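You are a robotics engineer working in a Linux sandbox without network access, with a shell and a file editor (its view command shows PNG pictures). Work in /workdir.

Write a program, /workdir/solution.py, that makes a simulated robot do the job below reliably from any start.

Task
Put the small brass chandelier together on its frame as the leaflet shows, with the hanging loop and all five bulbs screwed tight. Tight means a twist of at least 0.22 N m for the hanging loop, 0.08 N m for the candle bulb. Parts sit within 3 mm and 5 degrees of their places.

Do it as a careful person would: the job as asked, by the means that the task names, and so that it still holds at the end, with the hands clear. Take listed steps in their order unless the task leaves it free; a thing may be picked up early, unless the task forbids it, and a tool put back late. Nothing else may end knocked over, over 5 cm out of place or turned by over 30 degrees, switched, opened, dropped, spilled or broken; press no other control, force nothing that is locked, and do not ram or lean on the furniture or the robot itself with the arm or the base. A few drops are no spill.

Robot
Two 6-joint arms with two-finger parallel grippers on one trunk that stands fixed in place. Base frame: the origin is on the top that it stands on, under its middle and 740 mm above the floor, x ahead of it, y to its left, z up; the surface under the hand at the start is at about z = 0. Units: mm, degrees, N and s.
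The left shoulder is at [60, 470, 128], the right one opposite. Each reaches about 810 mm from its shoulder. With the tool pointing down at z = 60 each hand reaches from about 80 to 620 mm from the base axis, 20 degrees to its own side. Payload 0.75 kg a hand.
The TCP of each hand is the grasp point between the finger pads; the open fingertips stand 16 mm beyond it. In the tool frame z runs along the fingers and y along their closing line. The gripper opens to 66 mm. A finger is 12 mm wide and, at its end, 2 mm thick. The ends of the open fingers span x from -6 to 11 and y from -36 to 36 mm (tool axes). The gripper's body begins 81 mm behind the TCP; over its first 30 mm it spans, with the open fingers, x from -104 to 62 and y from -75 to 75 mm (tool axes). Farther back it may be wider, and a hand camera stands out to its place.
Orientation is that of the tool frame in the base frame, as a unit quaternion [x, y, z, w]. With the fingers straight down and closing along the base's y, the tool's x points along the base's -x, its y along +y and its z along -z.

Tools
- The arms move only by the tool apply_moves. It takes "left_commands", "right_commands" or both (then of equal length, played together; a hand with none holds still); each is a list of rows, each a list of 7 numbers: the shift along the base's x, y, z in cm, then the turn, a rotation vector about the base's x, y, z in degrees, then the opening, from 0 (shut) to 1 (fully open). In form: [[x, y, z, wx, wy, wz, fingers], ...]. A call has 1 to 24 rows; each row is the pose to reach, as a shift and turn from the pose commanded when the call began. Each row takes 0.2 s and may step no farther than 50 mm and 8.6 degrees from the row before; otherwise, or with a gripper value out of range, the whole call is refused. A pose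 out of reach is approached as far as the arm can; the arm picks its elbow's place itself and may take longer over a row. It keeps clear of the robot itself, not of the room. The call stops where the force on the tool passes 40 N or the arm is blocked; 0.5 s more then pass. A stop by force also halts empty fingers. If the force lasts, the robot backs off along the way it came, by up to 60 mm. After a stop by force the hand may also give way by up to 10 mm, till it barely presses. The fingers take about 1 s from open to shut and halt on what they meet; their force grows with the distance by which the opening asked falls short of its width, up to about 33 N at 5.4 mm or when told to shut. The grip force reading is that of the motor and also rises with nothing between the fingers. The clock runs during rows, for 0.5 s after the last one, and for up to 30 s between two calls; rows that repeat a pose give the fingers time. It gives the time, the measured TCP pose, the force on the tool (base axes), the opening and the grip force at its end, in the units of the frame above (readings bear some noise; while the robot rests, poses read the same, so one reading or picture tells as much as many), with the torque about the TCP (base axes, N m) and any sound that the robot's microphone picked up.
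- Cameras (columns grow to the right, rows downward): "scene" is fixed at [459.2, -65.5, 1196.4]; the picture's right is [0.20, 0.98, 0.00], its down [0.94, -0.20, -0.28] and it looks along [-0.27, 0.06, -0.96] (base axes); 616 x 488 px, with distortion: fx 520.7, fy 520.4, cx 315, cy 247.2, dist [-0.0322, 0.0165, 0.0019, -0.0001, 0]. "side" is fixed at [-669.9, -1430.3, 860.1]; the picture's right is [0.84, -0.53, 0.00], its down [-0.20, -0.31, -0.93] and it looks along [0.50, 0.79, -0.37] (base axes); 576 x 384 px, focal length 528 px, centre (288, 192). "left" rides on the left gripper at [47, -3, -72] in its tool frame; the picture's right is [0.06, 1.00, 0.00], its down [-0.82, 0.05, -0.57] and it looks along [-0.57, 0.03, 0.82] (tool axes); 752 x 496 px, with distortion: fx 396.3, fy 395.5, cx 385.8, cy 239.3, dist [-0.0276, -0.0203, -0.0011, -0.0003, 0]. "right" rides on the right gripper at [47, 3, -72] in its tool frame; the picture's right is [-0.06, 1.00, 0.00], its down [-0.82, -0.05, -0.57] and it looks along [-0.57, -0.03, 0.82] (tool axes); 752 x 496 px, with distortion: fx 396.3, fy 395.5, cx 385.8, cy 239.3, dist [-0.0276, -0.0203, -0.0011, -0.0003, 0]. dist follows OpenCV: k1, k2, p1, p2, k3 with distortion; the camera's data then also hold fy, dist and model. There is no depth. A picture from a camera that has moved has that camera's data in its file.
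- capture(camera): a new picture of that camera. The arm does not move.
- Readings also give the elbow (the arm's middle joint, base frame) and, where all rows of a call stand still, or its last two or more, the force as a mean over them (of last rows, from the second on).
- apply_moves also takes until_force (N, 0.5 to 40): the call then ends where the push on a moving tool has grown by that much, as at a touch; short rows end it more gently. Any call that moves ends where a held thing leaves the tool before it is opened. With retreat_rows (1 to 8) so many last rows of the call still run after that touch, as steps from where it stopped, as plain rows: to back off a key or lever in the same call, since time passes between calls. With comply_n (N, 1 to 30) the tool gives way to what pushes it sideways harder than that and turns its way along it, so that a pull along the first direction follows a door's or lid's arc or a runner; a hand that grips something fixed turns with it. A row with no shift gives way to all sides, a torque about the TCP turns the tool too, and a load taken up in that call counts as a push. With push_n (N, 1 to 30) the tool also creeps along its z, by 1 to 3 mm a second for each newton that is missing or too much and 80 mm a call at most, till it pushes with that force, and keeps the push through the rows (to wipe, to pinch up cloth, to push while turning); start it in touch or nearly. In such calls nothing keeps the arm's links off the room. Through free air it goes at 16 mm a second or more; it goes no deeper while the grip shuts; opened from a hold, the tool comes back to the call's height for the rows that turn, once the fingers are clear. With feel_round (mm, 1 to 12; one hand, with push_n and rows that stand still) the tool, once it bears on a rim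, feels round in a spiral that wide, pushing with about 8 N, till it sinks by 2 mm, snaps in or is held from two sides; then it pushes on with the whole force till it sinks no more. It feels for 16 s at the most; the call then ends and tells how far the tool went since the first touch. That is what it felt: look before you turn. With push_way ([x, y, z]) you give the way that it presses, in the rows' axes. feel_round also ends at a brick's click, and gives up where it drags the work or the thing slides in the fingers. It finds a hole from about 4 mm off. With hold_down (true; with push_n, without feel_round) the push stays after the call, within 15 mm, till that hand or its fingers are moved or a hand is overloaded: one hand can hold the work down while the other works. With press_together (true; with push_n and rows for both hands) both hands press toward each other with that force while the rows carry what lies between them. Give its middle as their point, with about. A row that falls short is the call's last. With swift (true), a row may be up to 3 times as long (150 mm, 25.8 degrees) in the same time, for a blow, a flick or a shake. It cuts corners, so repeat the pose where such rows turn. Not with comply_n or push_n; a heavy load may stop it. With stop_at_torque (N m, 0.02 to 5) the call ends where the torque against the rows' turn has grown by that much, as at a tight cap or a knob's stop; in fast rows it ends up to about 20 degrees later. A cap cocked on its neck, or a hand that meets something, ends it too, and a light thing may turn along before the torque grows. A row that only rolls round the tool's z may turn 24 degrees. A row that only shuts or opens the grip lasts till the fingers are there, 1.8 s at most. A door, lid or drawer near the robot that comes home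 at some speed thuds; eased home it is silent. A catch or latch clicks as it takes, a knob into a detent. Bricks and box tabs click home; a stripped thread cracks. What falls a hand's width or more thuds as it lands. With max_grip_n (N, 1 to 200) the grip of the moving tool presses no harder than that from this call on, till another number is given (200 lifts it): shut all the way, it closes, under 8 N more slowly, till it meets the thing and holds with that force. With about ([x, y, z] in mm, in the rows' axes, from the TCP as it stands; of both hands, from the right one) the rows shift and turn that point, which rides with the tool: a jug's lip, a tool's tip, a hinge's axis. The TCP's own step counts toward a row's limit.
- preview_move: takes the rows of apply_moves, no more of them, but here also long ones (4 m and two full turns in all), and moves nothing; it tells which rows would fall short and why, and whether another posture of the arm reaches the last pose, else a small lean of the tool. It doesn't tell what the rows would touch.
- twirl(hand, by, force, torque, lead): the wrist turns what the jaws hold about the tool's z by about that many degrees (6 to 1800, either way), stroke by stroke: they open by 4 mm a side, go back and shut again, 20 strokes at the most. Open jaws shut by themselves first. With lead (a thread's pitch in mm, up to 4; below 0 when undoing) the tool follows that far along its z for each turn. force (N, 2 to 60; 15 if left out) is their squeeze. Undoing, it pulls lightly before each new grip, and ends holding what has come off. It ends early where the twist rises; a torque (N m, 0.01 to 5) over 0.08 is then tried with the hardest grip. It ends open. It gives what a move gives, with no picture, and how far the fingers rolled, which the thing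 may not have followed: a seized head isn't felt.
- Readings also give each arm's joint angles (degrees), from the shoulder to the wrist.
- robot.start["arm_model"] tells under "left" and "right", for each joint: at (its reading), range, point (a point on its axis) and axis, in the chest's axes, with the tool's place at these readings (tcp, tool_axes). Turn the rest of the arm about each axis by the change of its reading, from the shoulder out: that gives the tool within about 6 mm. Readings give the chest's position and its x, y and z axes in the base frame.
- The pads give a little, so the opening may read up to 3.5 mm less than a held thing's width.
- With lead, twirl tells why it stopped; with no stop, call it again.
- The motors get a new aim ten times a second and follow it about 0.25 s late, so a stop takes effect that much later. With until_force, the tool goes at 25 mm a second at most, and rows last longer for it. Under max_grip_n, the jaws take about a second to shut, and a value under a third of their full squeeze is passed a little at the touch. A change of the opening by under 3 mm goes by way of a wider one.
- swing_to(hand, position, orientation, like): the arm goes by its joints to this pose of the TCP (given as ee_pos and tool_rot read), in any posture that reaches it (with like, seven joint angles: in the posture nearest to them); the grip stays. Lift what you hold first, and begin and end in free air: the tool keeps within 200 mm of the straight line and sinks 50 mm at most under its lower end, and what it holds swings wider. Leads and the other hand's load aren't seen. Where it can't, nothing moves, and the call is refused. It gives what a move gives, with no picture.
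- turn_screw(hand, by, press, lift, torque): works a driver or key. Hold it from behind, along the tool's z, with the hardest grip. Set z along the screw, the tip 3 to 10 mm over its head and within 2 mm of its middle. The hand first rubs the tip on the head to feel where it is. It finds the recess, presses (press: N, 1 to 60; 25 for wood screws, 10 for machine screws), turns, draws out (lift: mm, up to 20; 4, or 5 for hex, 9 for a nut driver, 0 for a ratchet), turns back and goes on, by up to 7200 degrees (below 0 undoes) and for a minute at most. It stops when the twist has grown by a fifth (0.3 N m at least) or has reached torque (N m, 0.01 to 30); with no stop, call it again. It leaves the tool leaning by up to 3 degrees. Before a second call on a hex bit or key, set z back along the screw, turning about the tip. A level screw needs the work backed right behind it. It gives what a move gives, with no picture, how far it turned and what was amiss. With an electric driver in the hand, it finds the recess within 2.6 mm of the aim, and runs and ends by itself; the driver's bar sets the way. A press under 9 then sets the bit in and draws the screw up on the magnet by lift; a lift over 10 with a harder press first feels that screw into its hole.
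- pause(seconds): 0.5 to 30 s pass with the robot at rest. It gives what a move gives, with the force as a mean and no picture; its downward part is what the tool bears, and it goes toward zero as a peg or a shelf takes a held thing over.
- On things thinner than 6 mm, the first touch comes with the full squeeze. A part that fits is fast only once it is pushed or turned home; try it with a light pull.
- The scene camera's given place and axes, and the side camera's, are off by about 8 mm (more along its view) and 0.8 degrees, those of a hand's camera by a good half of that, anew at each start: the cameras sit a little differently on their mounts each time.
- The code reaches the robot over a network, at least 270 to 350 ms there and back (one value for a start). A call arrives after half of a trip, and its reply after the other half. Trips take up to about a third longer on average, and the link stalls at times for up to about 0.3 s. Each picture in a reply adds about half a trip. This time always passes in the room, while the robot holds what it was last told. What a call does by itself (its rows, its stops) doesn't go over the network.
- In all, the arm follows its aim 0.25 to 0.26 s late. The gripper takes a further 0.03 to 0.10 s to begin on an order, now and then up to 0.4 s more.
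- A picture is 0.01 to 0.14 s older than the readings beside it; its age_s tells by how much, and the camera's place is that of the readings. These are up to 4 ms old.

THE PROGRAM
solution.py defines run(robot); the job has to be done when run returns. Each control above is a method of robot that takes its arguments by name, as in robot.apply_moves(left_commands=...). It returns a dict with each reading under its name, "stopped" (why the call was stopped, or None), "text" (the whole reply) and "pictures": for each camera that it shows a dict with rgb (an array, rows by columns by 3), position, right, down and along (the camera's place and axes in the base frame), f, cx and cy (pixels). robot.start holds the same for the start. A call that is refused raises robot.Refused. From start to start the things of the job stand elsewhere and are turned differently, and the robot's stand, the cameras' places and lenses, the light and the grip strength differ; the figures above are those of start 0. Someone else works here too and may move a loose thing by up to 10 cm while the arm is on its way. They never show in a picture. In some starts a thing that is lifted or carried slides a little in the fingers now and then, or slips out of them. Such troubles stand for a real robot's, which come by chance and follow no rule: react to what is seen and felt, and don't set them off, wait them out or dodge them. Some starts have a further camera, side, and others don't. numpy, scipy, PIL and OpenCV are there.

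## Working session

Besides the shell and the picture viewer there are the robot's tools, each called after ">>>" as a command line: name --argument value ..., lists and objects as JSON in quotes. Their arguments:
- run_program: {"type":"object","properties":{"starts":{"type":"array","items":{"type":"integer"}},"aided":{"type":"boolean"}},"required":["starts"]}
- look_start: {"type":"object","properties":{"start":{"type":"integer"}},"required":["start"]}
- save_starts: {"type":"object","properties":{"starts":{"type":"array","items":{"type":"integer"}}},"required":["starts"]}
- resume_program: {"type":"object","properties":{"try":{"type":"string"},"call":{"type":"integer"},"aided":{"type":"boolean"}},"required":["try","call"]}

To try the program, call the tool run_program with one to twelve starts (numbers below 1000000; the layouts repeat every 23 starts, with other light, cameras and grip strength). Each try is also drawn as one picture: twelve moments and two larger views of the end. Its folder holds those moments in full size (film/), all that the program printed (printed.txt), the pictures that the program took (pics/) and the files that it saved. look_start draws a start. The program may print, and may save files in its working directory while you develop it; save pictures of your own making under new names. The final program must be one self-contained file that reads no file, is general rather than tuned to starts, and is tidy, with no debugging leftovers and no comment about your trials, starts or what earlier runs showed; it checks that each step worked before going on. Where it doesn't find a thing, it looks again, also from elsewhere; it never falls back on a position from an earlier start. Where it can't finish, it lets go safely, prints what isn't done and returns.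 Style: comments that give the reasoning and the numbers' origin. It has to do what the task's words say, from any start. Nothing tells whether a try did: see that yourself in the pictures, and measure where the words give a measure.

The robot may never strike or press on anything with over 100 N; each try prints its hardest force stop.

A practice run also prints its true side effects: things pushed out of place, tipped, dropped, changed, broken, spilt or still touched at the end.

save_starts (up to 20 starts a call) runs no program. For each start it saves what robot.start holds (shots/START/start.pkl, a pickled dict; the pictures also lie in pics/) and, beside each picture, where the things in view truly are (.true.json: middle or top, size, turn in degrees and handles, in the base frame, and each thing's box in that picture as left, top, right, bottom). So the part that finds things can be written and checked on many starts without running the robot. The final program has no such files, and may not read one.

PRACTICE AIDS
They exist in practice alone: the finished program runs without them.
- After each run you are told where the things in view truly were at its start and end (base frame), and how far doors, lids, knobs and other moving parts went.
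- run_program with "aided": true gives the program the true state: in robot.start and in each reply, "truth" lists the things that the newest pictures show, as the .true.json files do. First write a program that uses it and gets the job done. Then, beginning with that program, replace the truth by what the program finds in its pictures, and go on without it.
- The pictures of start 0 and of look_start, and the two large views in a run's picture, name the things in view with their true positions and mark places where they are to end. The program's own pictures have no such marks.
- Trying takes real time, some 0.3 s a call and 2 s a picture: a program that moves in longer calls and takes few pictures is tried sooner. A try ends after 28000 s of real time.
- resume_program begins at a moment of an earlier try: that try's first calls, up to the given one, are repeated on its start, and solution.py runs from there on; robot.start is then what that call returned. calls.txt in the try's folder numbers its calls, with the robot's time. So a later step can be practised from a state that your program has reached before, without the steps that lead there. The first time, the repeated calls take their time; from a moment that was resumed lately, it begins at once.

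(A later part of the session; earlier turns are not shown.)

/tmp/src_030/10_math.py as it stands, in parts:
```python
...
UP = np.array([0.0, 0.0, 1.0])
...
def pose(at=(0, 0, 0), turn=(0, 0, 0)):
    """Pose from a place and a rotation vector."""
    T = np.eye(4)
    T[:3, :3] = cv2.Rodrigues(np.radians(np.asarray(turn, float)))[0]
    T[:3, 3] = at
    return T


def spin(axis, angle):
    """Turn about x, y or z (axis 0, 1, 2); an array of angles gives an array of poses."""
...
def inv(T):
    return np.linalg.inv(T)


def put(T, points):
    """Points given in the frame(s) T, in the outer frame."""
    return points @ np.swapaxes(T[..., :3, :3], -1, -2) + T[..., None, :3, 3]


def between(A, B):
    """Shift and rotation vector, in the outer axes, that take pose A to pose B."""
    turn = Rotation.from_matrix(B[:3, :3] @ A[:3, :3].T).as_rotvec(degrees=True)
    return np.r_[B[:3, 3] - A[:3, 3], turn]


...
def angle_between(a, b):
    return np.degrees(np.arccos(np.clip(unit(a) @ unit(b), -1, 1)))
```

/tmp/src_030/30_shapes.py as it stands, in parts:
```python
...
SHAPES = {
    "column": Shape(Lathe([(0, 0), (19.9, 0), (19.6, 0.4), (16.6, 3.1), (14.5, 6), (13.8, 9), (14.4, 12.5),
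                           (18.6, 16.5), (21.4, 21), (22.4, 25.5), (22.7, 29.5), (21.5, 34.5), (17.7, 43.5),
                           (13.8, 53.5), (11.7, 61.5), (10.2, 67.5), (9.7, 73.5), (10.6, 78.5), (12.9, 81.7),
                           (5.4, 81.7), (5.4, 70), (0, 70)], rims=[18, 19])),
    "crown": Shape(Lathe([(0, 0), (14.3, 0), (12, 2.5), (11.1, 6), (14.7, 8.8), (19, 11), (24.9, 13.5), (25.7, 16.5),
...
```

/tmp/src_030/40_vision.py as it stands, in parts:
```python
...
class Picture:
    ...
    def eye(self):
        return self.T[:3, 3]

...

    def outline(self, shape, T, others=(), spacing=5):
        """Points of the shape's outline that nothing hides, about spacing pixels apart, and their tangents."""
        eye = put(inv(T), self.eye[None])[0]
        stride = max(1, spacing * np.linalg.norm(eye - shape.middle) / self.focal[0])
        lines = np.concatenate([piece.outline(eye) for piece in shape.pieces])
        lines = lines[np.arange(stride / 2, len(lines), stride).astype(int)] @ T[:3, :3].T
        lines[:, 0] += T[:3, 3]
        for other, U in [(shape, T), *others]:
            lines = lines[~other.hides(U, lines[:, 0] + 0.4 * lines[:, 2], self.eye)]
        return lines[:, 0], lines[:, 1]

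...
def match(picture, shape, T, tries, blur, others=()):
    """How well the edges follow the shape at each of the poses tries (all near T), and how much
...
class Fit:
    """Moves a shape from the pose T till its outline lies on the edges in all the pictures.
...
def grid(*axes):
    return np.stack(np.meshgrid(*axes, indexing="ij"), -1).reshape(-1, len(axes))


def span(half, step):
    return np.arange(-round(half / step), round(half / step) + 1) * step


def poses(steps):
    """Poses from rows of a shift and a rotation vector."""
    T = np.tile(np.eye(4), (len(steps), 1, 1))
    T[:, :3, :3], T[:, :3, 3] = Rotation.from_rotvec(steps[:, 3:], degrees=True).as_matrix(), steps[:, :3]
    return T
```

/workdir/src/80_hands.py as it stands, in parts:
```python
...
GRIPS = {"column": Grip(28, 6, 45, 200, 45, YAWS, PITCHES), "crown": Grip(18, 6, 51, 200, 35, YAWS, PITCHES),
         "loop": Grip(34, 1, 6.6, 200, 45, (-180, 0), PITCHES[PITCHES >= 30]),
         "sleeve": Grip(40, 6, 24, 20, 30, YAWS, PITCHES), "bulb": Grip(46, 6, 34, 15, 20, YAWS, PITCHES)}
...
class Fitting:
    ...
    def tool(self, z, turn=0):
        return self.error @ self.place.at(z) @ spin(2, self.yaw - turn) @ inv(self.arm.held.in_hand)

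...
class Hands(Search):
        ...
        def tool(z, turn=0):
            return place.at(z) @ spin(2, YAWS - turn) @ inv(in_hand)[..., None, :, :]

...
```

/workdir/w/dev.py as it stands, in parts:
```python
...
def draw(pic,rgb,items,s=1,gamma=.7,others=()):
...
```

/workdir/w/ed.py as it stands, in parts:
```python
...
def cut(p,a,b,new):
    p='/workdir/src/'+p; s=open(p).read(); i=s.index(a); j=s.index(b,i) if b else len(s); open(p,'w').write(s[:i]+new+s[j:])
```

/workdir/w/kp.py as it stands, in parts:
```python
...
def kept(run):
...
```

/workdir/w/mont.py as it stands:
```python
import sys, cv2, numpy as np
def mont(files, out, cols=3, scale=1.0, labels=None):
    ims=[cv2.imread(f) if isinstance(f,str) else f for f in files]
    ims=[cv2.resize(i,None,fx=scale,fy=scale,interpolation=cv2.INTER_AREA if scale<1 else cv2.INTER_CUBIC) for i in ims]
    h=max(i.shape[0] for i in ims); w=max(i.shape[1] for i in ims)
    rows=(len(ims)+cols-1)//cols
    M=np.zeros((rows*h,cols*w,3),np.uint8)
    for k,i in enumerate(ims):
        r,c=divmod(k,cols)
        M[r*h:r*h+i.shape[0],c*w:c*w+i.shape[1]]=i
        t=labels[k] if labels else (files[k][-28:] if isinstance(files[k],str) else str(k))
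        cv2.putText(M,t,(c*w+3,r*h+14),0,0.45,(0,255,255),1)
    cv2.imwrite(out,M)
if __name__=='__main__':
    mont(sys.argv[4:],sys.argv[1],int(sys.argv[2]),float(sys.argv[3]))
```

```bash
cd /workdir; cat /tmp/h3.py; echo ------; cat /tmp/h2.py; echo -----; cat /tmp/h4.py; echo ----; cat w/rp.py; echo ----; cat w/mk.py; echo; cat w/kp.py; cat w/lg.py
```

```text
import sys,re; sys.path.insert(0,'/workdir/w')
from kp import *
def measure(p,shape,guess,pivot):
    shifts=pivot@poses(grid(span(7.5,1.5),span(3,0.75),span(7.5,1.5),[0],[0],[0]))@inv(pivot)
    turns=poses(grid([0],[0],[0],span(4,4),span(20,4),[0]))
    starts=[]
    for T in pivot@turns@inv(pivot)@guess:
        s=match(p,shape,T,shifts@T,2.5)[0]; starts.append((s.max(),shifts[s.argmax()]@T))
    starts=[T for _,T in sorted(starts,key=lambda x:-x[0])]
    fits=[Fit([p],shape,guess,pivot,[1,1,1,.5,.5,3],(5,4,3,3))]+[Fit([p],shape,T,pivot,[3,1.5,3,1.5,2,3],(8,6,4,3,3)) for T in [guess,*starts]]
    return fits
rng=np.random.default_rng(0); OUT=[]
for run in sys.argv[2:]:
    K,get=kept(run); cnt={}; txt=open(f'/workdir/runs/{run}/printed.txt').read(); first=True
    for k,d in enumerate(K):
        if d['tag'].startswith(' spot'): first=True
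        if not d['tag'].startswith(' held'): continue
        kind=d['kind']
        if run=='030_start13' and k==2: continue
        m=re.search(r'\[k%d\] est-truth \[([^\]]*)\] tilt (\d+)'%k,txt)
        if not m: continue
        p,d=get(k); shape=SHAPES[kind]; tool=d['tool']; pivot=tool@pose([1,0,GRIPS[kind].depth])
        centre=put(d['fit'],shape.middle[None])[0]-np.array(list(map(float,m[1].split())))
        sl=np.array(list(map(float,re.findall(r'\[([^\]]*)\]',d['tag'])[0].split())))
        guess=pivot@inv(pose(sl[:3],sl[3:]))@inv(pivot)@d['fit']
        pivot=pivot@spin(1,np.degrees(np.arctan2(*(pivot[:3,[0,2]].T@-guess[:3,2]))))
        for t in range(2):
            pert=np.r_[rng.uniform(-6,6),rng.uniform(-1,1),rng.uniform(-6,6),0,rng.uniform(-15,15),0]*(t>0)
            g=pivot@pose(pert[:3],pert[3:])@inv(pivot)@guess; t0=time.time()
            fits=measure(p,shape,g,pivot)
            OUT.append(dict(run=run,k=k,t=t,kind=kind,first=first,dt=time.time()-t0,tilt=int(m[2]),old=np.r_[put(d['fit'],shape.middle[None])[0]-centre,angle_between(d['fit'][:3,2],UP)],
              F=[(f.hits,f.seen,np.linalg.norm(between(np.eye(4),inv(pivot)@f.T@inv(g)@pivot)),*(put(f.T,shape.middle[None])[0]-centre),angle_between(f.T[:3,2],UP)) for f in fits]))
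        first=False
pickle.dump(OUT,open(sys.argv[1],'wb'))
------
import pickle,numpy as np
O=pickle.load(open('/tmp/h1a.pkl','rb'))+pickle.load(open('/tmp/h1b.pkl','rb')); print(len(O),np.mean([o['dt'] for o in O]))
def ev(name,f,show=False,n=99):
    res={}
    for o in O:
        F=np.array(o['F'])[:n]; i=f(F).argmax() if f else -1; b=F[i] if f else np.r_[0,0,0,o['old']]; e=abs(b[5]+0.9),abs(b[6]-o['tilt']); bad=e[0]>2.5 or e[1]>3.5
        res.setdefault(o['kind'],[]).append((bad,*e))
        if show and bad: print('   ',o['run'],o['k'],o['t'],o['kind'],i,b.round(1).tolist(),'tilt',o['tilt'],'old',o['old'].round(1))
    print(name,{k:f'{sum(x[0] for x in v)}/{len(v)} %.1f %.1f'%tuple(np.sqrt(np.mean(np.square(v),0))[1:]) for k,v in res.items()})
if __name__=='__main__':
  ev('old',None)
  for m in (0,0.5,1):
    for c in (0.3,1,2):
      for b in (0,6): ev(f'm{m} c{c} b{b}',lambda F:F[:,0]-m*(F[:,1]-F[:,0])-c*F[:,2]+b*(np.arange(len(F))==0))
  for n in (8,12,99): ev('x',lambda F:F[:,0]-.5*(F[:,1]-F[:,0])-1*F[:,2],n==99,n)
-----
import sys; sys.path.insert(0,'/tmp')
from h2 import *
for c in (0.003,0.006,0.012):
  for b in (0,0.03):
    ev(f'floor c{c} b{b}',lambda F:F[:,0]/np.maximum(F[:,1],F[0,1])-c*F[:,2]+b*(np.arange(len(F))==0))
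    ev(f'  med c{c} b{b}',lambda F:F[:,0]/np.maximum(F[:,1],np.median(F[:,1]))-c*F[:,2]+b*(np.arange(len(F))==0))
    ev(f'  +60 c{c} b{b}',lambda F:F[:,0]/(F[:,1]+60)-c*F[:,2]+b*(np.arange(len(F))==0))
for n in (10,14,99): ev('x',lambda F:F[:,0]/np.maximum(F[:,1],np.median(F[:,1]))-.006*F[:,2],True,n)
----
# replays a run offline with its own solution.py and pickles the job's state at each call of the named methods
import sys,pickle,glob,json,cv2,numpy as np,os
class End(BaseException): pass
class Replay:
    class Refused(Exception): pass
    def __init__(s,run):
        s.d=f'/workdir/runs/{run}'; s.L=pickle.load(open(s.d+'/log.pkl','rb')); s.i=0
        st=int(run.split('start')[1]); fs=sorted(glob.glob(s.d+'/pics/*.png'),key=lambda f:int(os.path.basename(f).split('_')[0]))
        s.fs=[f for f in fs if not os.path.basename(f).startswith('000_')]
        s.start=pickle.load(open(f'/workdir/shots/{st}/start.pkl','rb'))
    def __getattr__(s,name):
        def f(**kw):
            if s.i>=len(s.L): raise End
            e=s.L[s.i]; s.i+=1; assert e['name']==name,(s.i,e['name'],name); r=dict(e['r'])
            if name=='capture':
                f=s.fs.pop(0); d=json.load(open(f[:-4]+'.json')); d['rgb']=cv2.imread(f)[...,::-1].copy(); d['file']=f; r['pictures']={kw['camera']:d}
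            return r
        return f
if __name__=='__main__':
    run=sys.argv[1]; stop=int(sys.argv[2]); G={'__name__':'sol'}; exec(open(f'/workdir/runs/{run}/solution.py').read(),G)
    os.chdir('/tmp'); R=Replay(run); D=[]
    P=G['Picture']; init=P.__init__
    def i2(s,shot): init(s,shot); s.file=shot.get('file')
    P.__init__=i2
    def snap(job,pictures,tag):
        D.append(dict(tag=tag,n=R.i,frame=job.frame,err=[a.error for a in job.arms],things=[(t.kind,t.T,bool(t.place)) for t in job.things],truth=job.robot.truth,
            pics=[dict(file=p.file,T=p.T,robot=p.robot,free=p.free.astype(bool),hand=p.arm.hand if p.arm else None) for p in pictures]))
        pickle.dump(D,open(f'/tmp/ds_{run}.pkl','wb'))
        if len(D)>=stop: raise End
    S=G['Search']; idf=S.identify; lk=G['likely']
    def identify(job,pictures,points): snap(job,pictures,'identify'); idf(job,pictures,points)
    S.identify=identify
    def likely(pictures,shape,*a):
        if shape is G['SHAPES']['leaflet']: f=sys._getframe(1).f_locals; snap(f['self'],f['pictures'],'leaflet')
        return lk(pictures,shape,*a)
    G['likely']=likely
    try: G['_run'](G['Spy'](R))
    except End: pass
----
# mk.py [experiment.py|-] [state.pkl]  : debug build ; mk.py final : tidy build
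import sys,glob,json,pickle,numpy as np
src=''.join(open(f).read() for f in sorted(glob.glob('/workdir/src/[0-9]*.py')))
if sys.argv[1:]==['final']:
    out=''.join(l for l in src.splitlines(True) if '#DBG' not in l)
else:
    S=json.loads(json.dumps(pickle.load(open(sys.argv[2],'rb')),default=lambda a:a.tolist())) if len(sys.argv)>2 else None
    out=src+'\n'+open('/workdir/w/xl2.py').read()+f'STATE={S!r}\n'+(open(sys.argv[1]).read() if sys.argv[1:] and sys.argv[1]!='-' else '')
    if S: print('resume at',S['n'])
open('/workdir/solution.py','w').write(out); compile(out,'solution.py','exec')

# kp.py run k k k ... : draws kept pictures with their fits
from dev import *
def kept(run):
    K=pickle.load(open(f'/workdir/runs/{run}/kept.pkl','rb'))
    fs=[f for f in sorted(glob.glob(f'/workdir/runs/{run}/pics/*.json')) if 'true' not in f]; J=[json.load(open(f)) for f in fs]
    def get(k):
        d=K[k]; i=np.argmin([np.linalg.norm(j['position']-d['given'][:3,3])+100*np.linalg.norm(j['along']-d['given'][:3,2]) for j in J])
        sh=shot(fs[i][:-5]); p=Picture(sh); p.rgb=sh['rgb']; p.T=d['T']; p.file=fs[i]
        for side in (-1,1): p.blank(put(d['tool'],(FINGER+[0,d['width']/2,0])*[1,side,1]),4)
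        return p,d
    return K,get
if __name__=='__main__':
    K,get=kept(sys.argv[1]); ims=[]
    for k in sys.argv[2:]:
        p,d=get(int(k)); im=draw(p,p.rgb,[(SHAPES.get(d['kind'],FRAME),d['fit'])]); cv2.putText(im,k+d['tag'][:60],(5,15),0,.5,(255,255,255)); ims.append(im)
    if len(ims)%2: ims.append(ims[0]*0)
    cv2.imwrite('/tmp/a.png',np.vstack([np.hstack(ims[i:i+2]) for i in range(0,len(ims),2)]))
import sys,pickle,numpy as np
np.set_printoptions(precision=1,suppress=True,linewidth=250)
run,a,b=sys.argv[1],int(sys.argv[2]),int(sys.argv[3]); name=sys.argv[4] if len(sys.argv)>4 else None
for e in pickle.load(open(f'/workdir/runs/{run}/log.pkl','rb')):
    if a<=e['n']<=b:
        r=e['r']; kw=e['kw']; h='right' if 'right_commands' in kw or kw.get('camera')=='right' else 'left' if 'left_commands' in kw or 'camera' in kw else h
        rows=kw.get(h+'_commands'); s=f"{e['n']} {e['name'][:5]} {h[0]} "
        if rows: s+=f"{len(rows)}r {np.array(rows[-1][:6])*[10,10,10,1,1,1]} o{rows[-1][6]:.2f} "+str({k:v for k,v in kw.items() if 'comm' not in k} or '')
        if 'time' in r: s+=f" t{r['time']} p{np.array(r[h+'_ee_pos'])} w{r[h+'_grip_width']} g{r[h+'_grasp_force']} F{np.array(r[h+'_wrist_force'])} "+' '.join(l for l in r['text'].split('\n') if l.startswith(('heard','stopped')))[:90]
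        if name and r.get('truth'): s+=str([(t['centre'],t['tilt']) for t in r['truth'] if name in t['name']])
        print(s)
```

```bash
cd /workdir; grep -n -E "GRIP|held|local|over|down|felt|home|sleeve|DONE" runs/031_start5/printed.txt | cut -c1-200 | tail -50; ls runs/031_start5
```

```text
107:250 GRIP sleeve 2 left [119.3 260.2  -0.1] up 1.0 pitch 35.0 depth 6.0 score 41.43 
111:263  held [-0.   2.2 -0.2 -0.   0.2] 172 0.91 est tilt 0.22 [k28] est-truth [-4.8  0.8 -0.9] tilt 0
112:265  held [ 0.1  0.   0.2 -0.1  0.3] 176 0.78 est tilt 0.22 [k29] est-truth [-4.8 -0.9 -1.3] tilt 0
113:265  local [-0.3  0.  -0.1  0.   0.  -0. ] 53 0.89 [k30]
114:268    over [-0.5  0.1  9. ] tilt [ 0. -0.] F [-0.2  2.  -2.7] w 23.3 
115:269    down [-1.2  0.8 -1.2] tilt [-0.4 -0.6] F [ 1.8 -4.6  4.5] w 23.3 
117:270    felt [  1.6   3.5 -58.3] tilt [-1.7 -1.5] F [ 1.  -3.8  4.4] w 23.3 
118:271    home [  1.    3.1 -58.7] tilt [-0.7 -0.6] F [0.1 1.1 7.3] w 23.3 
120:275 DONE sleeve 2 [  0.2  -0.9  -0.8   0.4  -0.3 165. ] 
121:275 GRIP sleeve 3 left [ 42.7 299.5  -0.1] up 1.0 pitch 30.0 depth 6.0 score 42.15 
125:286  held [ 0.6  3.3  0.1 -0.   0.5] 171 0.96 est tilt 0.72 [k34] est-truth [-4.9  1.  -1.5] tilt 0
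126:288  held [ 0.6  0.1 -0.2 -0.  -0.2] 171 0.99 est tilt 0.48 [k35] est-truth [-4.  -1.  -1.6] tilt 1
127:288  local [-0.1  0.1 -0.  -0.  -0.   0. ] 538 0.9 [k36]
128:290    over [-0.4 -0.4  3.7] tilt [-0.3  0. ] F [ 4.2 -3.3  1. ] w 23.3 
129:291    down [-0.2 -0.6 -0.7] tilt [-0.1  1.1] F [ 2.8 -0.4  6.5] w 23.3 
130:  STOP 292 stopped in row 2 (left hand): it sank and bears again, or is held from two sides; the commanded pose is now the measured one
132:293    felt [ -0.4  -4.1 -58.4] tilt [0.5 0.5] F [ 0.3 -0.2  0.7] w 23.3 
133:294    home [ -0.5  -3.5 -58.5] tilt [0.3 0.7] F [ 6.8 -6.1  4.3] w 23.3 
135:298 DONE sleeve 3 [-0.1 -0.5 -0.  -0.2  0.1 -7.5] 
136:298 GRIP sleeve 4 left [152.9 363.3  -0.1] up 1.0 pitch -15.0 depth 6.0 score 35.68 
140:309  held [ -7.    1.8   3.   -0.5 -12.9] 160 0.85 est tilt 13.71 [k40] est-truth [ 1.5 -5.7 -4.8] tilt 1
141:311  held [-0.3  0.1  0.4 -0.7 -0.3] 156 0.88 est tilt 0.65 [k41] est-truth [-10.1   3.5  -7.1] tilt 13
142:311  local [-0.   0.1 -0.2  0.1  0.  -0.1] 398 0.9 [k42]
143:313    over [-0.3  0.6  8.8] tilt [ 0.  -0.1] F [-0.4  0.8  0.5] w 23.2 
144:314    down [-2.8  2.8 -5. ] tilt [ 1.  -0.4] F [-0.4 -0.1  7.9] w 23.1 
145:315    home [ -7.1   7.2 -55.6] tilt [ 0.9 -2. ] F [  5.3 -11.1   4.9] w 19.8 
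149:sleeve 4: the sleeve is not where it was
151:368 found sleeve [231.4 -61.7  11.3] up 0.0 score 0.52 559 0.84 
152:368   not sleeve [253.2 -57.5  11.4] up 0.0 score 0.21 452 0.45 
153:368 GRIP sleeve 4 left [291.3 132.9  -0.1] up 1.0 pitch 25.0 depth 6.0 score 34.42 
157:378  held [ 0.2  2.1 -0.  -0.1  0.4] 163 0.9 est tilt 0.55 [k46] est-truth [-4.5 -0.4 -1. ] tilt 1
158:380  held [-0.1  0.1  0.2  0.1  0.3] 163 0.87 est tilt 0.9 [k47] est-truth [-4.4 -1.  -1.9] tilt 1
159:380  local [-0.1 -0.2  0.2 -0.   0.   0. ] 450 0.95 [k48]
160:385    over [-0.7 -0.2  7.1] tilt [ 0.2 -0.2] F [-0.2  0.4 -1.8] w 23.2 
161:386    down [ 1.3  1.3 -1.3] tilt [-0.3 -0.8] F [-0.3  0.3  8.3] w 23.2 
162:  STOP 387 stopped in row 2 (left hand): it sank and bears again, or is held from two sides; the commanded pose is now the measured one
164:388    felt [ -1.8   2.3 -41.9] tilt [-1.8 -1.5] F [-0.2  0.3 -1.2] w 23.1 
165:389    home [ -2.    1.5 -59.6] tilt [-0.1 -0.3] F [ 0.2 -0.4  5.6] w 23.1 
167:393 DONE sleeve 4 [  -0.    -0.3   -0.7   -0.    -0.6 -112.5] 
168:sleeve 5: neither hand finds a grip on the sleeve
169:sleeve 5: neither hand finds a grip on the sleeve
170:sleeve 5: neither hand finds a grip on the sleeve
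171:sleeve 5: neither hand finds a grip on the sleeve
172:sleeve 5: neither hand finds a grip on the sleeve
173:sleeve 5: neither hand finds a grip on the sleeve
174:sleeve 5: neither hand finds a grip on the sleeve
175:sleeve 5: neither hand finds a grip on the sleeve
176:sleeve 5: neither hand finds a grip on the sleeve
177:sleeve 5: neither hand finds a grip on the sleeve
178:Stopped: the sleeve 5 could not be fitted. Not done: sleeve 5, bulb 1, bulb 2, bulb 3, bulb 4, bulb 5
calls.txt
film
film.png
kept.pkl
log.pkl
pics
printed.txt
solution.py
```

```bash
cd /workdir; cat w/xl2.py; cd w; python3 kp.py 031_start5 34 35 40 41
```

```text
import pickle,time as _time
np.set_printoptions(precision=1,suppress=True,linewidth=220)
np.set_printoptions(legacy='1.25')
NAMES={'brass column':'column','brass crown':'crown','candle sleeve':'sleeve','candle bulb':'bulb','hanging loop':'loop','leaflet':'leaflet','bulb holder':'holder'}
LOG=[]; KEPT=[]; SPY=[None]
def _f(x):
    if isinstance(x,(float,np.floating)): return str(round(float(x),2))
    if isinstance(x,tuple): return '('+' '.join(map(_f,x))+')'
    return str(x)
def note(*a,picture=None,T=None,thing=None):
    s=SPY[0]; txt=' '.join(map(_f,a)); tag=''
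    if picture is not None:
        KEPT.append(dict(tag=txt,hand=picture.arm.hand,n=s.n,shot=picture.shot,T=picture.T,given=picture.given,tool=picture.T@inv(picture.arm.lens(picture.arm.error)),width=picture.arm.width,fit=T,kind=thing.kind if thing else 'frame')); tag=f'[k{len(KEPT)-1}]'
    if thing is not None and s.truth:
        c=put(T,thing.shape.middle[None])[0]; L=[t for t in s.truth if NAMES.get(t['name'])==thing.kind]
        if L: t=min(L,key=lambda t:np.linalg.norm(t['centre']-c)); tag+=f" est-truth {c-t['centre']} tilt {t['tilt']}"
    print(s.n,txt,tag)
_develop=Arm.develop
def _dev(self,shot):
    p=_develop(self,shot); p.shot=SPY[0].shots; return p
Arm.develop=_dev
_run=globals().get('run')
def run(robot):
    t0=_time.process_time()
    try: (globals().get('xrun') or _run)(Spy(robot))
    finally: pickle.dump(LOG,open('log.pkl','wb')); pickle.dump(KEPT,open('kept.pkl','wb')); print('cpu',round(_time.process_time()-t0),'calls',SPY[0].n)
class Spy:
    def __init__(s,robot): s.r=robot; s.start=robot.start; s.Refused=robot.Refused; s.n=0; s.shots=0; s.truth=robot.start.get('truth'); SPY[0]=s
    def __getattr__(s,name):
        def f(**kw):
            s.n+=1; r=getattr(s.r,name)(**kw); s.shots+=name=='capture'
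            LOG.append(dict(n=s.n,name=name,kw=kw,r={k:v for k,v in r.items() if k!='pictures'}))
            if name=='capture': s.truth=r.get('truth')
            if r.get('stopped'): print('  STOP',s.n,r['stopped'][:200])
            for l in r['text'].split('\n'):
                if not l.startswith(('time','left_','right_','chest','left joints','right joints','stops so far','stopped')) and name!='capture': print('  TEXT',s.n,l[:200])
            return r
        return f
def resume(sp,cls,fx=300):
    P={h:sp.r.capture(camera=h)['pictures'][h] for h in HANDS}; sp.start=dict(sp.r.pause(seconds=.5),pictures=P)
    s=cls(sp); s.frame=s.first_frame=np.array(STATE.get('frame',pose([fx,10,0]))); s.frame_fixed=True; s.floor=0; sp.n=STATE['n']+3
    for k,T,H in STATE['things']: t=Thing(k,np.array(T)); t.in_hand=None if H is None else np.array(H); s.things.append(t)
    for i,a in enumerate(s.arms):
        a.error=np.array(STATE['err'][i]); a.view=a.develop(P[a.hand])
        if 'aim' in STATE:
            a.aim=np.array(STATE['aim'][i]); a.opening=STATE['opening'][i]; a.held=None if STATE['held'][i] is None else s.things[STATE['held'][i]]
    s.margin=lambda a:20
    s.sight_frame=lambda p:True
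    return s
def dump(s,name):
    pickle.dump(dict(frame=s.frame.tolist(),err=[a.error.tolist() for a in s.arms],things=[(t.kind,t.T.tolist(),None if t.in_hand is None else t.in_hand.tolist()) for t in s.things],n=s.robot.n,
      aim=[a.aim.tolist() for a in s.arms],opening=[a.opening for a in s.arms],held=[s.things.index(a.held) if a.held else None for a in s.arms]),open(name+'.pkl','wb')); print('MARK',name,s.robot.n)
def truth_of(s,arm,kind,near):
    arm.picture(); L=[t for t in s.robot.truth or [] if NAMES.get(t['name'])==kind]
    if L: t=min(L,key=lambda t:np.linalg.norm(t['centre']-near)); print('   truth',{k:v for k,v in t.items() if k not in('box','name','size')})
def park(s,a):
    sg=1 if a.hand=='left' else -1
    s.travel(a,a.joints_for(pose([200,sg*330,330])@hand_pose(-sg*45,25)))
```

View /tmp/a.png

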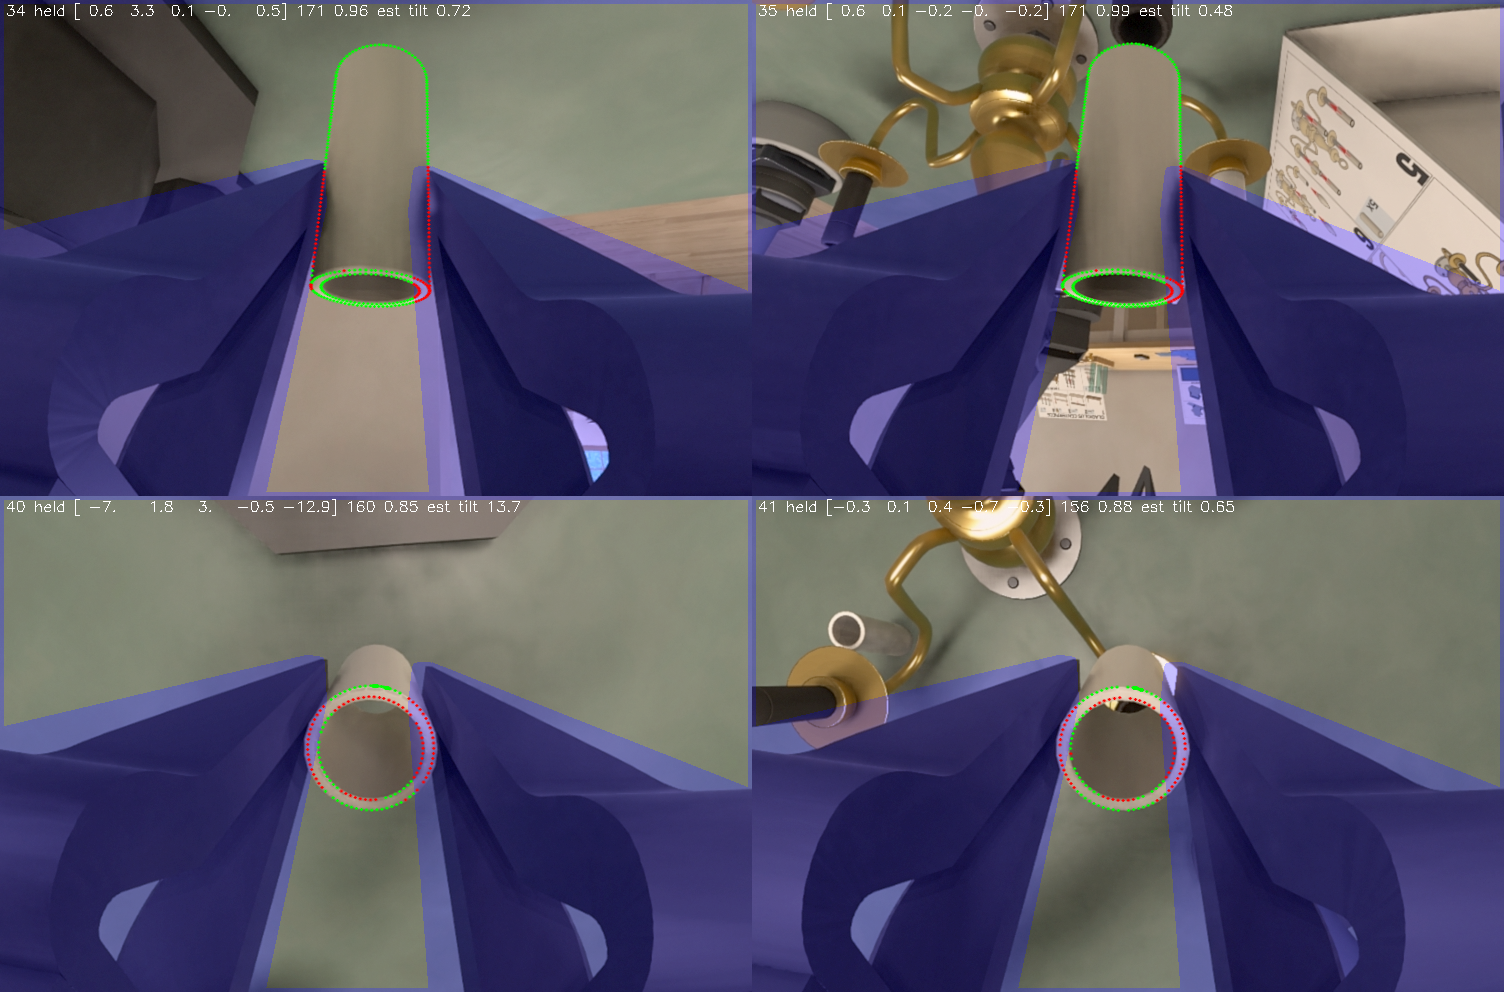

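```bash
cd /workdir/w; export OMP_NUM_THREADS=1; cat > /tmp/h5.py <<'E'
import sys,re; sys.path.insert(0,'/workdir/w')
from kp import *
run,k=sys.argv[1],int(sys.argv[2])
K,get=kept(run); p,d=get(k); kind=d['kind']; shape=SHAPES[kind]; tool=d['tool']
sl=np.array(list(map(float,re.findall(r'\[([^\]]*)\]',d['tag'])[0].split())))
# recover guess
guess=d['fit']
for _ in range(5):
    ih=inv(tool)@guess; x,_,z=-ih[:3,2]
    pivot=tool@pose([1,0,GRIPS[kind].depth])@spin(1,np.degrees(np.arctan2(x,z)))
    guess=pivot@inv(pose(sl[:3],[*sl[3:5],0]))@inv(pivot)@d['fit']
print('guess tilt',angle_between(guess[:3,2],UP))
shifts=pivot@poses(grid(span(7.5,1.5),span(3,0.75),span(7.5,1.5),[0],[0],[0]))@inv(pivot)
starts=[]
for T in pivot@poses(grid([0],[0],[0],span(4,4),span(20,4),[0]))@inv(pivot)@guess:
    s=match(p,shape,T,shifts@T,2.5)[0]; starts.append((s.max(),shifts[s.argmax()]@T))
starts=[guess]+[T for _,T in sorted(starts,key=lambda x:-x[0])[:12]]
fits=[Fit([p],shape,guess,pivot,[1,1,1,.5,.5,3],(5,4,3,3))]+[Fit([p],shape,T,pivot,[3,1.5,3,1.5,2,3],(8,6,4,3,3)) for T in starts]
for f in fits: print(f.hits,f.seen,round(f.share,2),between(np.eye(4),inv(pivot)@f.T@inv(guess)@pivot))
ims=[draw(p,p.rgb,[(shape,T)]) for T in (guess,fits[0].T,fits[1].T,d['fit'])]
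ims=[cv2.resize(im[100:350,250:500],None,fx=2,fy=2) for im in ims]
cv2.imwrite('/tmp/a.png',np.hstack(ims))
E
python3 /tmp/h5.py 031_start5 40; cat dev.py
```

```text
guess tilt 0.8006233318317512
24 118 0.2 [ 0.06  0.28 -0.2  -0.03 -0.    0.02]
34 119 0.29 [ 0.3   0.31 -0.42 -0.02  0.74  0.01]
135 160 0.84 [ -6.99   1.82   2.96  -0.47 -12.91  -0.42]
90 117 0.77 [ -7.24   2.49   3.28  -3.74 -13.25   0.2 ]
107 146 0.73 [ -7.22  -0.09   3.27   5.24 -13.38   0.69]
66 143 0.46 [-5.97  0.61  3.31  3.69 -8.2  -0.12]
43 67 0.64 [ -7.83   0.52   2.82   3.88 -15.79   0.01]
41 64 0.64 [ -7.86   2.7    2.91  -4.02 -15.78   0.09]
42 64 0.66 [ -7.88   1.6    2.96   0.03 -15.72  -0.01]
69 121 0.57 [-4.7   1.63  5.34 -0.3   3.21  0.04]
39 62 0.63 [ -7.17   0.69  -0.32   3.95 -20.08  -0.04]
74 123 0.6 [-4.14  1.49  2.13  0.34 -3.66  0.07]
32 65 0.49 [ -8.03   2.81   1.14  -3.99 -19.94   0.08]
60 123 0.49 [-2.74  2.22  1.21 -1.1  -0.26 -0.01]
import pickle,sys,json,glob,os,time; sys.path.insert(0,'/workdir/w')
from mont import mont
for _f in sorted(glob.glob('/workdir/src/[0-9]*.py')): exec(compile(open(_f).read(),_f,'exec'))
np.set_printoptions(precision=2,suppress=True,linewidth=220)
def shot(f):
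    d=json.load(open(f+'.json')); d['rgb']=cv2.imread(f+'.png')[...,::-1].copy(); return d
def draw(pic,rgb,items,s=1,gamma=.7,others=()):
    im=(255*(rgb[...,::-1]/255)**gamma).astype(np.uint8); im[pic.free<.5]=(im[pic.free<.5]*[1,.8,.8]+[50,0,0]).clip(0,255)
    im=cv2.resize(im,None,fx=s,fy=s,interpolation=cv2.INTER_CUBIC)
    for shape,T in items:
        X,t=pic.outline(shape,T,others,4)
        if not len(X): continue
        u,n=pic.crossing(X,t); k=(abs(u-300).max(1)<500); u=u[k]; n=n[k]
        if not len(u): continue
        d,st=pic.edges(u,n,3)
        for p,dd,ss in zip(u,d,st): cv2.circle(im,tuple(np.round(((p+.5)*s-.5)*16).astype(int)),14,(0,255,0) if abs(dd)<1.2 and ss>3 else (0,0,255),-1,cv2.LINE_AA,4)
    return im
def truth(start):
    T={}
    for f in glob.glob(f'/workdir/shots/{start%23}/pics/*.true.json'):
        for x in json.load(open(f))['things']: T[(x['name'],tuple(x['centre']))]=x
    return list(T.values())
NAMES={'brass column':'column','brass crown':'crown','candle sleeve':'sleeve','candle bulb':'bulb','hanging loop':'loop'}
def note(*a,**k): pass
```

View /tmp/a.png

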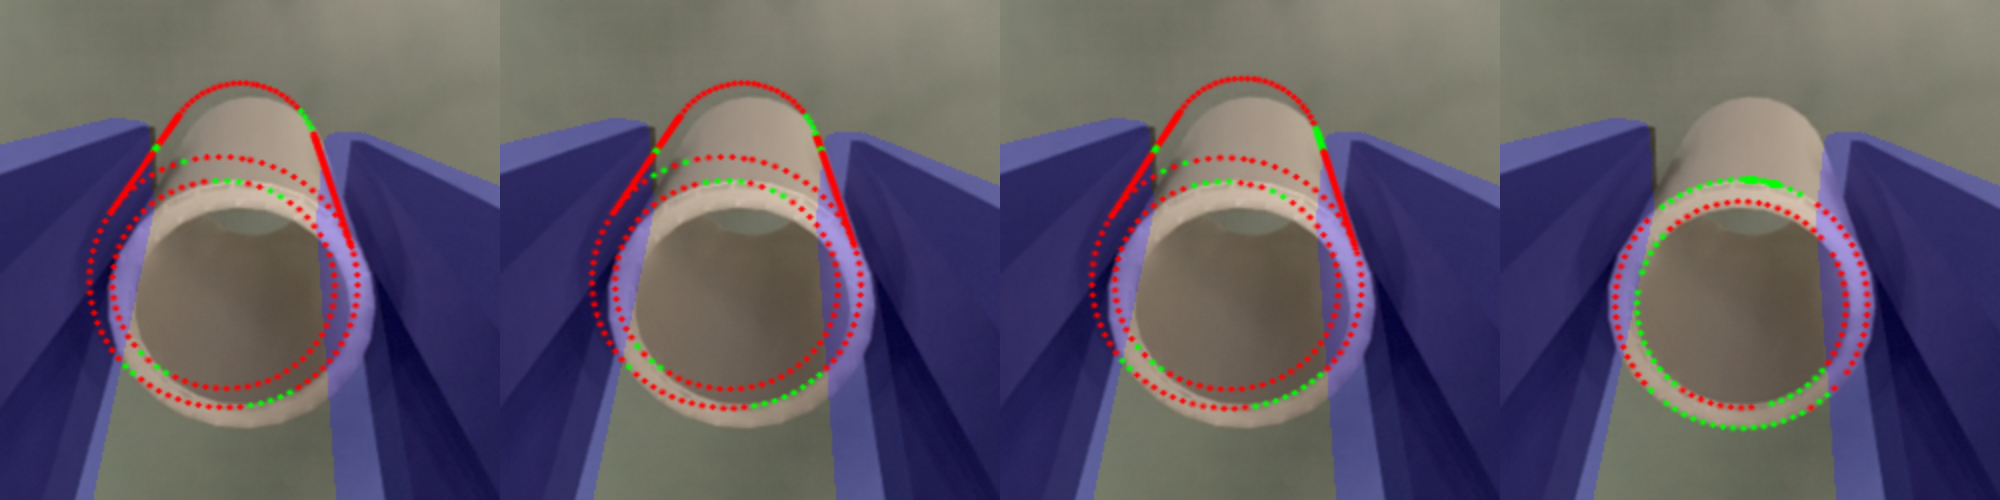

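```bash
cd /workdir; cat > /tmp/st.py <<'E'
import re,glob,sys,numpy as np
np.set_printoptions(precision=1,suppress=True,linewidth=200)
for f in sorted(sum([glob.glob(f'runs/{p}*/printed.txt') for p in sys.argv[1:]],[])):
    kind=None; w0=None; out=[]
    for l in open(f):
        m=re.match(r'\d+ GRIP (\w+).*pitch (\S+)',l)
        if m: kind=m[1]; pitch=m[2]
        m=re.match(r'\d+\s+(over|down|felt|home|turned|pulled) \[([^\]]*)\] tilt \[([^\]]*)\] F \[([^\]]*)\] w (\S+)',l)
        if m:
            p=np.array(m[2].split(),float); F=np.array(m[4].split(),float); w=float(m[5])
            if m[1]=='over': w0=w
            if m[1]=='down': dn=p[2],F[2],np.hypot(*p[:2])
            if m[1] in('home','turned'): out.append(f'{kind[:2]}:{np.hypot(*p[:2]):.1f}/{w-w0:.1f}')
    print(f.split('/')[1],' '.join(out))
E
python3 /tmp/st.py 029 030 031; grep -E "^(column|crown|hanging|sleeve|bulb)" runs/0{28,29,30,31}*/printed.txt | cut -c6-150 | uniq -c; cat w/ds.py
```

```text
029_start1 co:1.5/-4.1 cr:2.7/0.2 ha:3.1/0.0 sl:1.4/0.0 sl:4.3/0.0 sl:4.0/-0.1 sl:4.7/-0.1 sl:4.5/-0.2 bu:0.3/0.0 bu:0.3/0.0 bu:2.4/-0.7 bu:0.3/-0.3 bu:0.8/0.0
029_start15 
029_start2 co:0.2/0.0 cr:3.1/0.0
029_start7 
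030_start12 co:1.2/-2.6 cr:1.2/0.0
030_start13 co:2.2/-0.1 cr:2.3/0.0 ha:0.9/0.0 sl:1.6/-0.1 sl:3.2/0.0 sl:2.3/0.0 sl:3.0/0.0 sl:0.9/0.0 bu:1.6/-0.4 bu:0.1/0.0 bu:0.1/-0.2 bu:0.4/0.0 bu:0.4/0.1
030_start15 co:0.9/-0.1 cr:2.2/0.2 ha:10.1/0.0
030_start2 co:0.5/0.0 cr:2.4/0.1 ha:1.9/-0.1 sl:2.5/0.0 sl:3.2/-0.5 sl:2.2/0.0 sl:4.2/-0.2 sl:1.6/0.0 bu:2.0/0.0 bu:1.8/0.1 bu:2.5/-0.3 bu:0.4/0.2 bu:0.9/0.0 bu:1.3/-0.5
030_start7 co:0.3/0.0 cr:1.9/-0.8 ha:0.7/0.0 sl:1.4/-0.1 sl:1.4/-0.7 sl:1.9/-0.3 sl:2.0/0.4 sl:1.8/0.0 bu:0.1/-0.2 bu:0.5/0.0 bu:0.5/0.0 bu:0.9/-0.4 bu:1.3/-0.2
030_start9 co:0.5/-0.4 cr:2.5/-0.6 ha:3.5/0.0 sl:1.1/0.0 sl:2.7/-0.3 sl:2.4/0.0 sl:1.4/0.0 sl:2.5/-0.1 bu:3.6/-0.4 bu:0.7/0.0 bu:0.4/0.0 bu:0.6/-0.3 bu:1.1/0.0
031_start12 co:1.7/-7.8 cr:1.1/0.0 ha:2.0/0.0 sl:2.2/-0.1 sl:2.6/0.0 sl:1.1/0.0 sl:3.5/0.0 sl:2.8/-0.4 bu:1.3/-0.1 bu:1.5/-0.2 bu:0.4/-0.3 bu:0.8/0.0 bu:0.5/0.0
031_start13 co:1.3/-0.1
031_start15 co:2.2/-0.1 cr:2.3/0.0 ha:2.0/0.0 sl:1.8/0.1 sl:2.7/-0.1 sl:1.7/0.0 sl:3.6/0.0 sl:2.5/0.0 bu:3.1/-0.1 bu:2.5/-0.1 bu:0.1/-0.1 bu:1.2/0.0 bu:0.3/0.0
031_start3 co:0.4/0.0 cr:1.3/-1.0 ha:1.1/0.0 sl:1.5/0.0 sl:0.2/0.0 sl:1.2/-0.6 sl:0.2/0.0 sl:1.9/0.0 bu:1.1/0.0 bu:0.7/-0.1 bu:0.1/-0.5 bu:0.1/0.1 bu:1.1/-0.1
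031_start4 co:0.7/-0.4 cr:1.5/-0.1 ha:2.3/0.0 ha:1.7/0.0 sl:1.6/-0.3 sl:2.1/0.0 sl:1.4/0.0 sl:1.5/-0.2 sl:1.7/0.0 bu:0.4/-0.4 bu:1.4/-0.1 bu:0.4/0.0 bu:0.1/0.0 bu:0.8/-0.1
031_start5 co:1.1/0.0 cr:3.4/-0.2 ha:3.3/0.0 sl:3.5/0.0 sl:3.3/0.0 sl:3.5/0.0 sl:10.1/-3.4 sl:2.5/-0.1
      8 029_start2/printed.txt:hanging loop: neither hand finds a grip on the loop
      1 030_start12/printed.txt:hanging loop: the loop is not where it was
      7 030_start12/printed.txt:hanging loop: neither hand finds a grip on the loop
      1 030_start13/printed.txt:column: the column does not sit in the fingers as it should
      1 030_start15/printed.txt:column: the column is not where it was
      8 030_start15/printed.txt:hanging loop: the loop does not get tight
      1 030_start2/printed.txt:hanging loop: the loop had to be set down elsewhere first
      1 031_start13/printed.txt:crown: the crown does not sit in the fingers as it should
      1 031_start13/printed.txt:crown: the crown is not where it was
      1 031_start13/printed.txt:crown: not found: crown
      7 031_start13/printed.txt:crown: neither hand finds a grip on the crown
      1 031_start3/printed.txt:crown: the crown is not where it was
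      1 031_start5/printed.txt:sleeve 4: the sleeve is not where it was
     10 031_start5/printed.txt:sleeve 5: neither hand finds a grip on the sleeve
from fake import *
def load(run,k):
    d=pickle.load(open(f'/tmp/ds_{run}.pkl','rb'))[k]; s=Job(Fake(int(run.split('start')[1])%23)); s.frame=s.first_frame=d['frame']; s.frame_fixed=True
    for a,e in zip(s.arms,d['err']): a.error=e
    for kind,T,pl in d['things']: s.things.append(Thing(kind,T)); s.things[-1].place=pl
    P=[]
    for e in d['pics']:
        sh=shot(e['file'][:-4]); p=Picture(sh); p.rgb=sh['rgb']; p.T=e['T']; p.robot=e['robot']; p.free=e['free'].astype(np.float32); p.file=e['file']; p.arm=getattr(s,e['hand']) if e['hand'] else None; P.append(p)
    st=int(run.split('start')[1])%23; G=s.frame@inv(pose([350 if st in(9,12) else 300,10,0]))
    return s,P,G,d
def true_T(G,t): return G@pose([*t['centre'][:2],0],[0,0,t['yaw']])
def sheet(ims,cols,f='/tmp/a.png',sc=1):
    h=max(i.shape[0] for i in ims); w=max(i.shape[1] for i in ims); ims=[cv2.copyMakeBorder(i,0,h-i.shape[0],0,w-i.shape[1],0) for i in ims]
    while len(ims)%cols: ims.append(ims[0]*0)
    cv2.imwrite(f,cv2.resize(np.vstack([np.hstack(ims[i:i+cols]) for i in range(0,len(ims),cols)]),None,fx=sc,fy=sc,interpolation=cv2.INTER_AREA))
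```

```bash
cd /workdir; cat /tmp/t3.py; cat w/fake.py; cat w/ed.py; grep -h GRIP runs/03[01]*/printed.txt | awk '{k=$3; for(i=1;i<=NF;i++) if($i=="pitch") print k, $(i+1)}' | sort | uniq -c | sort -k2,2 -k3,3n | awk '{printf "%s:%s x%s  ", $2,$3,$1}'
```

```text
import sys; sys.path.insert(0,'/workdir/w')
from fake import *
import dev; dev.note=lambda *a,**k: print('  ',*[round(x,2) if isinstance(x,float) else x for x in a])
# plans all grips and strokes on the true layouts
for st in map(int,sys.argv[1:]):
    s=Job(Fake(st)); s.frame=pose([350 if st in(9,12) else 300,10,0]); s.floor=0
    for t in truth(st):
        k=NAMES.get(t['name'],t['name'].split()[-1]); c=np.array(t['centre']); yaw=t.get('yaw',t.get('turn'))
        if abs(c[1])>540 or k not in SHAPES: continue
        if t.get('tilt',0)>45: T=pose([c[0],c[1],12],[0,0,yaw])@spin(1,90)@pose([0,0,-29])
        else: T=pose([c[0],c[1],8 if k=='bulb' else 0],[0,0,yaw])
        s.things.append(Thing(k,T))
    print(st,s.missing()); t0=time.time()
    for pl in s.places()[:3]:
        try:
            w=s.choose_grip(pl) or s.choose_shift(pl)[0]; t=w[1]; t.place=pl; pl.thing=t; t.T=pl.seat
            if pl.kind in THREADS: s.choose_stroke(pl)
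        except Trouble as e: print('  !!!!',pl.name,e)
    print('time',time.time()-t0)
# kinematic stand-in for the robot, to catch plain bugs offline
from dev import *
class Fake:
    class Refused(Exception): pass
    def __init__(s,start):
        s.start=pickle.load(open(f'/workdir/shots/{start}/start.pkl','rb')); s.r={k:v for k,v in s.start.items() if k!='pictures'}
        s.T={h:read_pose(h,s.r) for h in HANDS}; s.mount={h:inv(s.T[h])@camera_pose(s.start['pictures'][h]) for h in HANDS}; s.n=0; s.rows=0; s.q={h:inverse(h,s.T[h]) for h in HANDS}; s.r['text']='time'
    def apply_moves(s,**kw):
        s.n+=1; s.r=dict(s.r)
        for h in HANDS:
            if h+'_commands' in kw:
                rows=np.array(kw[h+'_commands']); assert 1<=len(rows)<=24; s.rows+=len(rows)
                P=[s.T[h]]+[moved(s.T[h],r[:6]*[10,10,10,1,1,1]) for r in rows]
                for a,b in zip(P,P[1:]):
                    d=between(a,b); assert np.linalg.norm(d[:3])<50 and np.linalg.norm(d[3:])<8.6,d
                for U in P: a=inverse(h,U); s.q[h]=np.clip(s.q[h],a-PLAY*1.1,a+PLAY*1.1)
                s.T[h]=P[-1]; T=forward(h,s.q[h]); q=s.q[h]*([-1,1,1,-1,1,-1] if h=='left' else 1)
                s.r[h+'_ee_pos']=T[:3,3]; s.r[h+'_tool_rot']=Rotation.from_matrix(T[:3,:3]).as_quat(); s.r[h+'_joint angles']=np.insert(q,2,0); s.r[h+'_grip_width']=rows[-1,6]*66
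        return s.r
    def pause(s,seconds): return s.r
    def capture(s,camera):
        p=dict(s.start['pictures'][camera])
        if camera in HANDS:
            C=forward(camera,s.q[camera])@s.mount[camera]; p.update(position=C[:3,3],right=C[:3,0],down=C[:3,1],along=C[:3,2])
        return dict(pictures={camera:p},text='')
def sub(p,*pairs):
    p='/workdir/src/'+p; s=open(p).read()
    for a,b in pairs:
        assert a in s,(p,a); s=s.replace(a,b,1)
    open(p,'w').write(s)
def cut(p,a,b,new):
    p='/workdir/src/'+p; s=open(p).read(); i=s.index(a); j=s.index(b,i) if b else len(s); open(p,'w').write(s[:i]+new+s[j:])
bulb:20.0 x23  bulb:25.0 x1  bulb:30.0 x4  bulb:40.0 x1  bulb:45.0 x4  bulb:50.0 x5  bulb:55.0 x1  bulb:60.0 x1  column:35.0 x2  column:45.0 x12  crown:35.0 x13  hanging:20.0 x1  hanging:30.0 x1  hanging:35.0 x1  hanging:40.0 x2  hanging:45.0 x6  sleeve:-20.0 x1  sleeve:-15.0 x2  sleeve:25.0 x2  sleeve:30.0 x23  sleeve:35.0 x8  sleeve:40.0 x4  sleeve:55.0 x4  sleeve:60.0 x1  
```

```bash
cd /workdir; export OMP_NUM_THREADS=1; rm -rf /tmp/src_031; cp -r src /tmp/src_031; python3 - <<'E'
import sys; sys.path.insert(0,'w')
from ed import *
cut('40_vision.py','''    def outline(self, shape, T, others=(), spacing=5):''','''        lines[:, 0] += T[:3, 3]''','''    def outline(self, shape, T, others=(), spacing=4):
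        """Points of the shape's outline that nothing hides, at least spacing pixels apart, and their tangents."""
        eye = put(inv(T), self.eye[None])[0]
        lines = np.concatenate([piece.outline(eye) for piece in shape.pieces])
        sight = lines[:, 0] - eye
        run = np.cumsum(np.linalg.norm(np.cross(lines[:, 1], sight), axis=1) / (sight ** 2).sum(1)) * self.focal[0]
        lines = lines[np.diff(run // spacing, prepend=0) > 0] @ T[:3, :3].T
''')
E
cd w; python3 /tmp/h5.py 031_start5 40
```

```text
guess tilt 0.8006233318317512
23 103 0.22 [-0.01  0.2  -0.1   0.05 -0.02  0.02]
25 103 0.24 [-0.08  0.26 -0.07  0.27 -0.11  0.01]
58 101 0.57 [ -7.29   1.57   3.68  -0.13 -12.46  -0.11]
61 96 0.64 [ -7.28   2.47   3.34  -3.65 -13.19   0.26]
55 101 0.54 [ -7.3    0.39   3.63   3.73 -12.82  -0.4 ]
58 109 0.53 [-5.52  1.62  2.85 -0.   -8.38 -0.04]
52 86 0.6 [ -7.87   2.7    2.96  -4.   -15.71   0.09]
71 124 0.57 [-4.67  1.59  5.31 -0.34  3.19  0.06]
55 87 0.63 [ -7.84   0.53   2.89   3.87 -15.74  -0.  ]
58 109 0.53 [-4.18  1.51  2.17  0.37 -3.7   0.07]
61 109 0.56 [-5.69  0.46  2.88  3.88 -8.85 -0.29]
57 87 0.66 [ -7.84   1.59   2.92   0.03 -15.69  -0.01]
75 109 0.69 [-1.89  1.87 -0.36  0.09 -0.09  0.04]
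55 111 0.5 [-4.25  2.86  2.33 -4.02 -3.84  0.  ]
```

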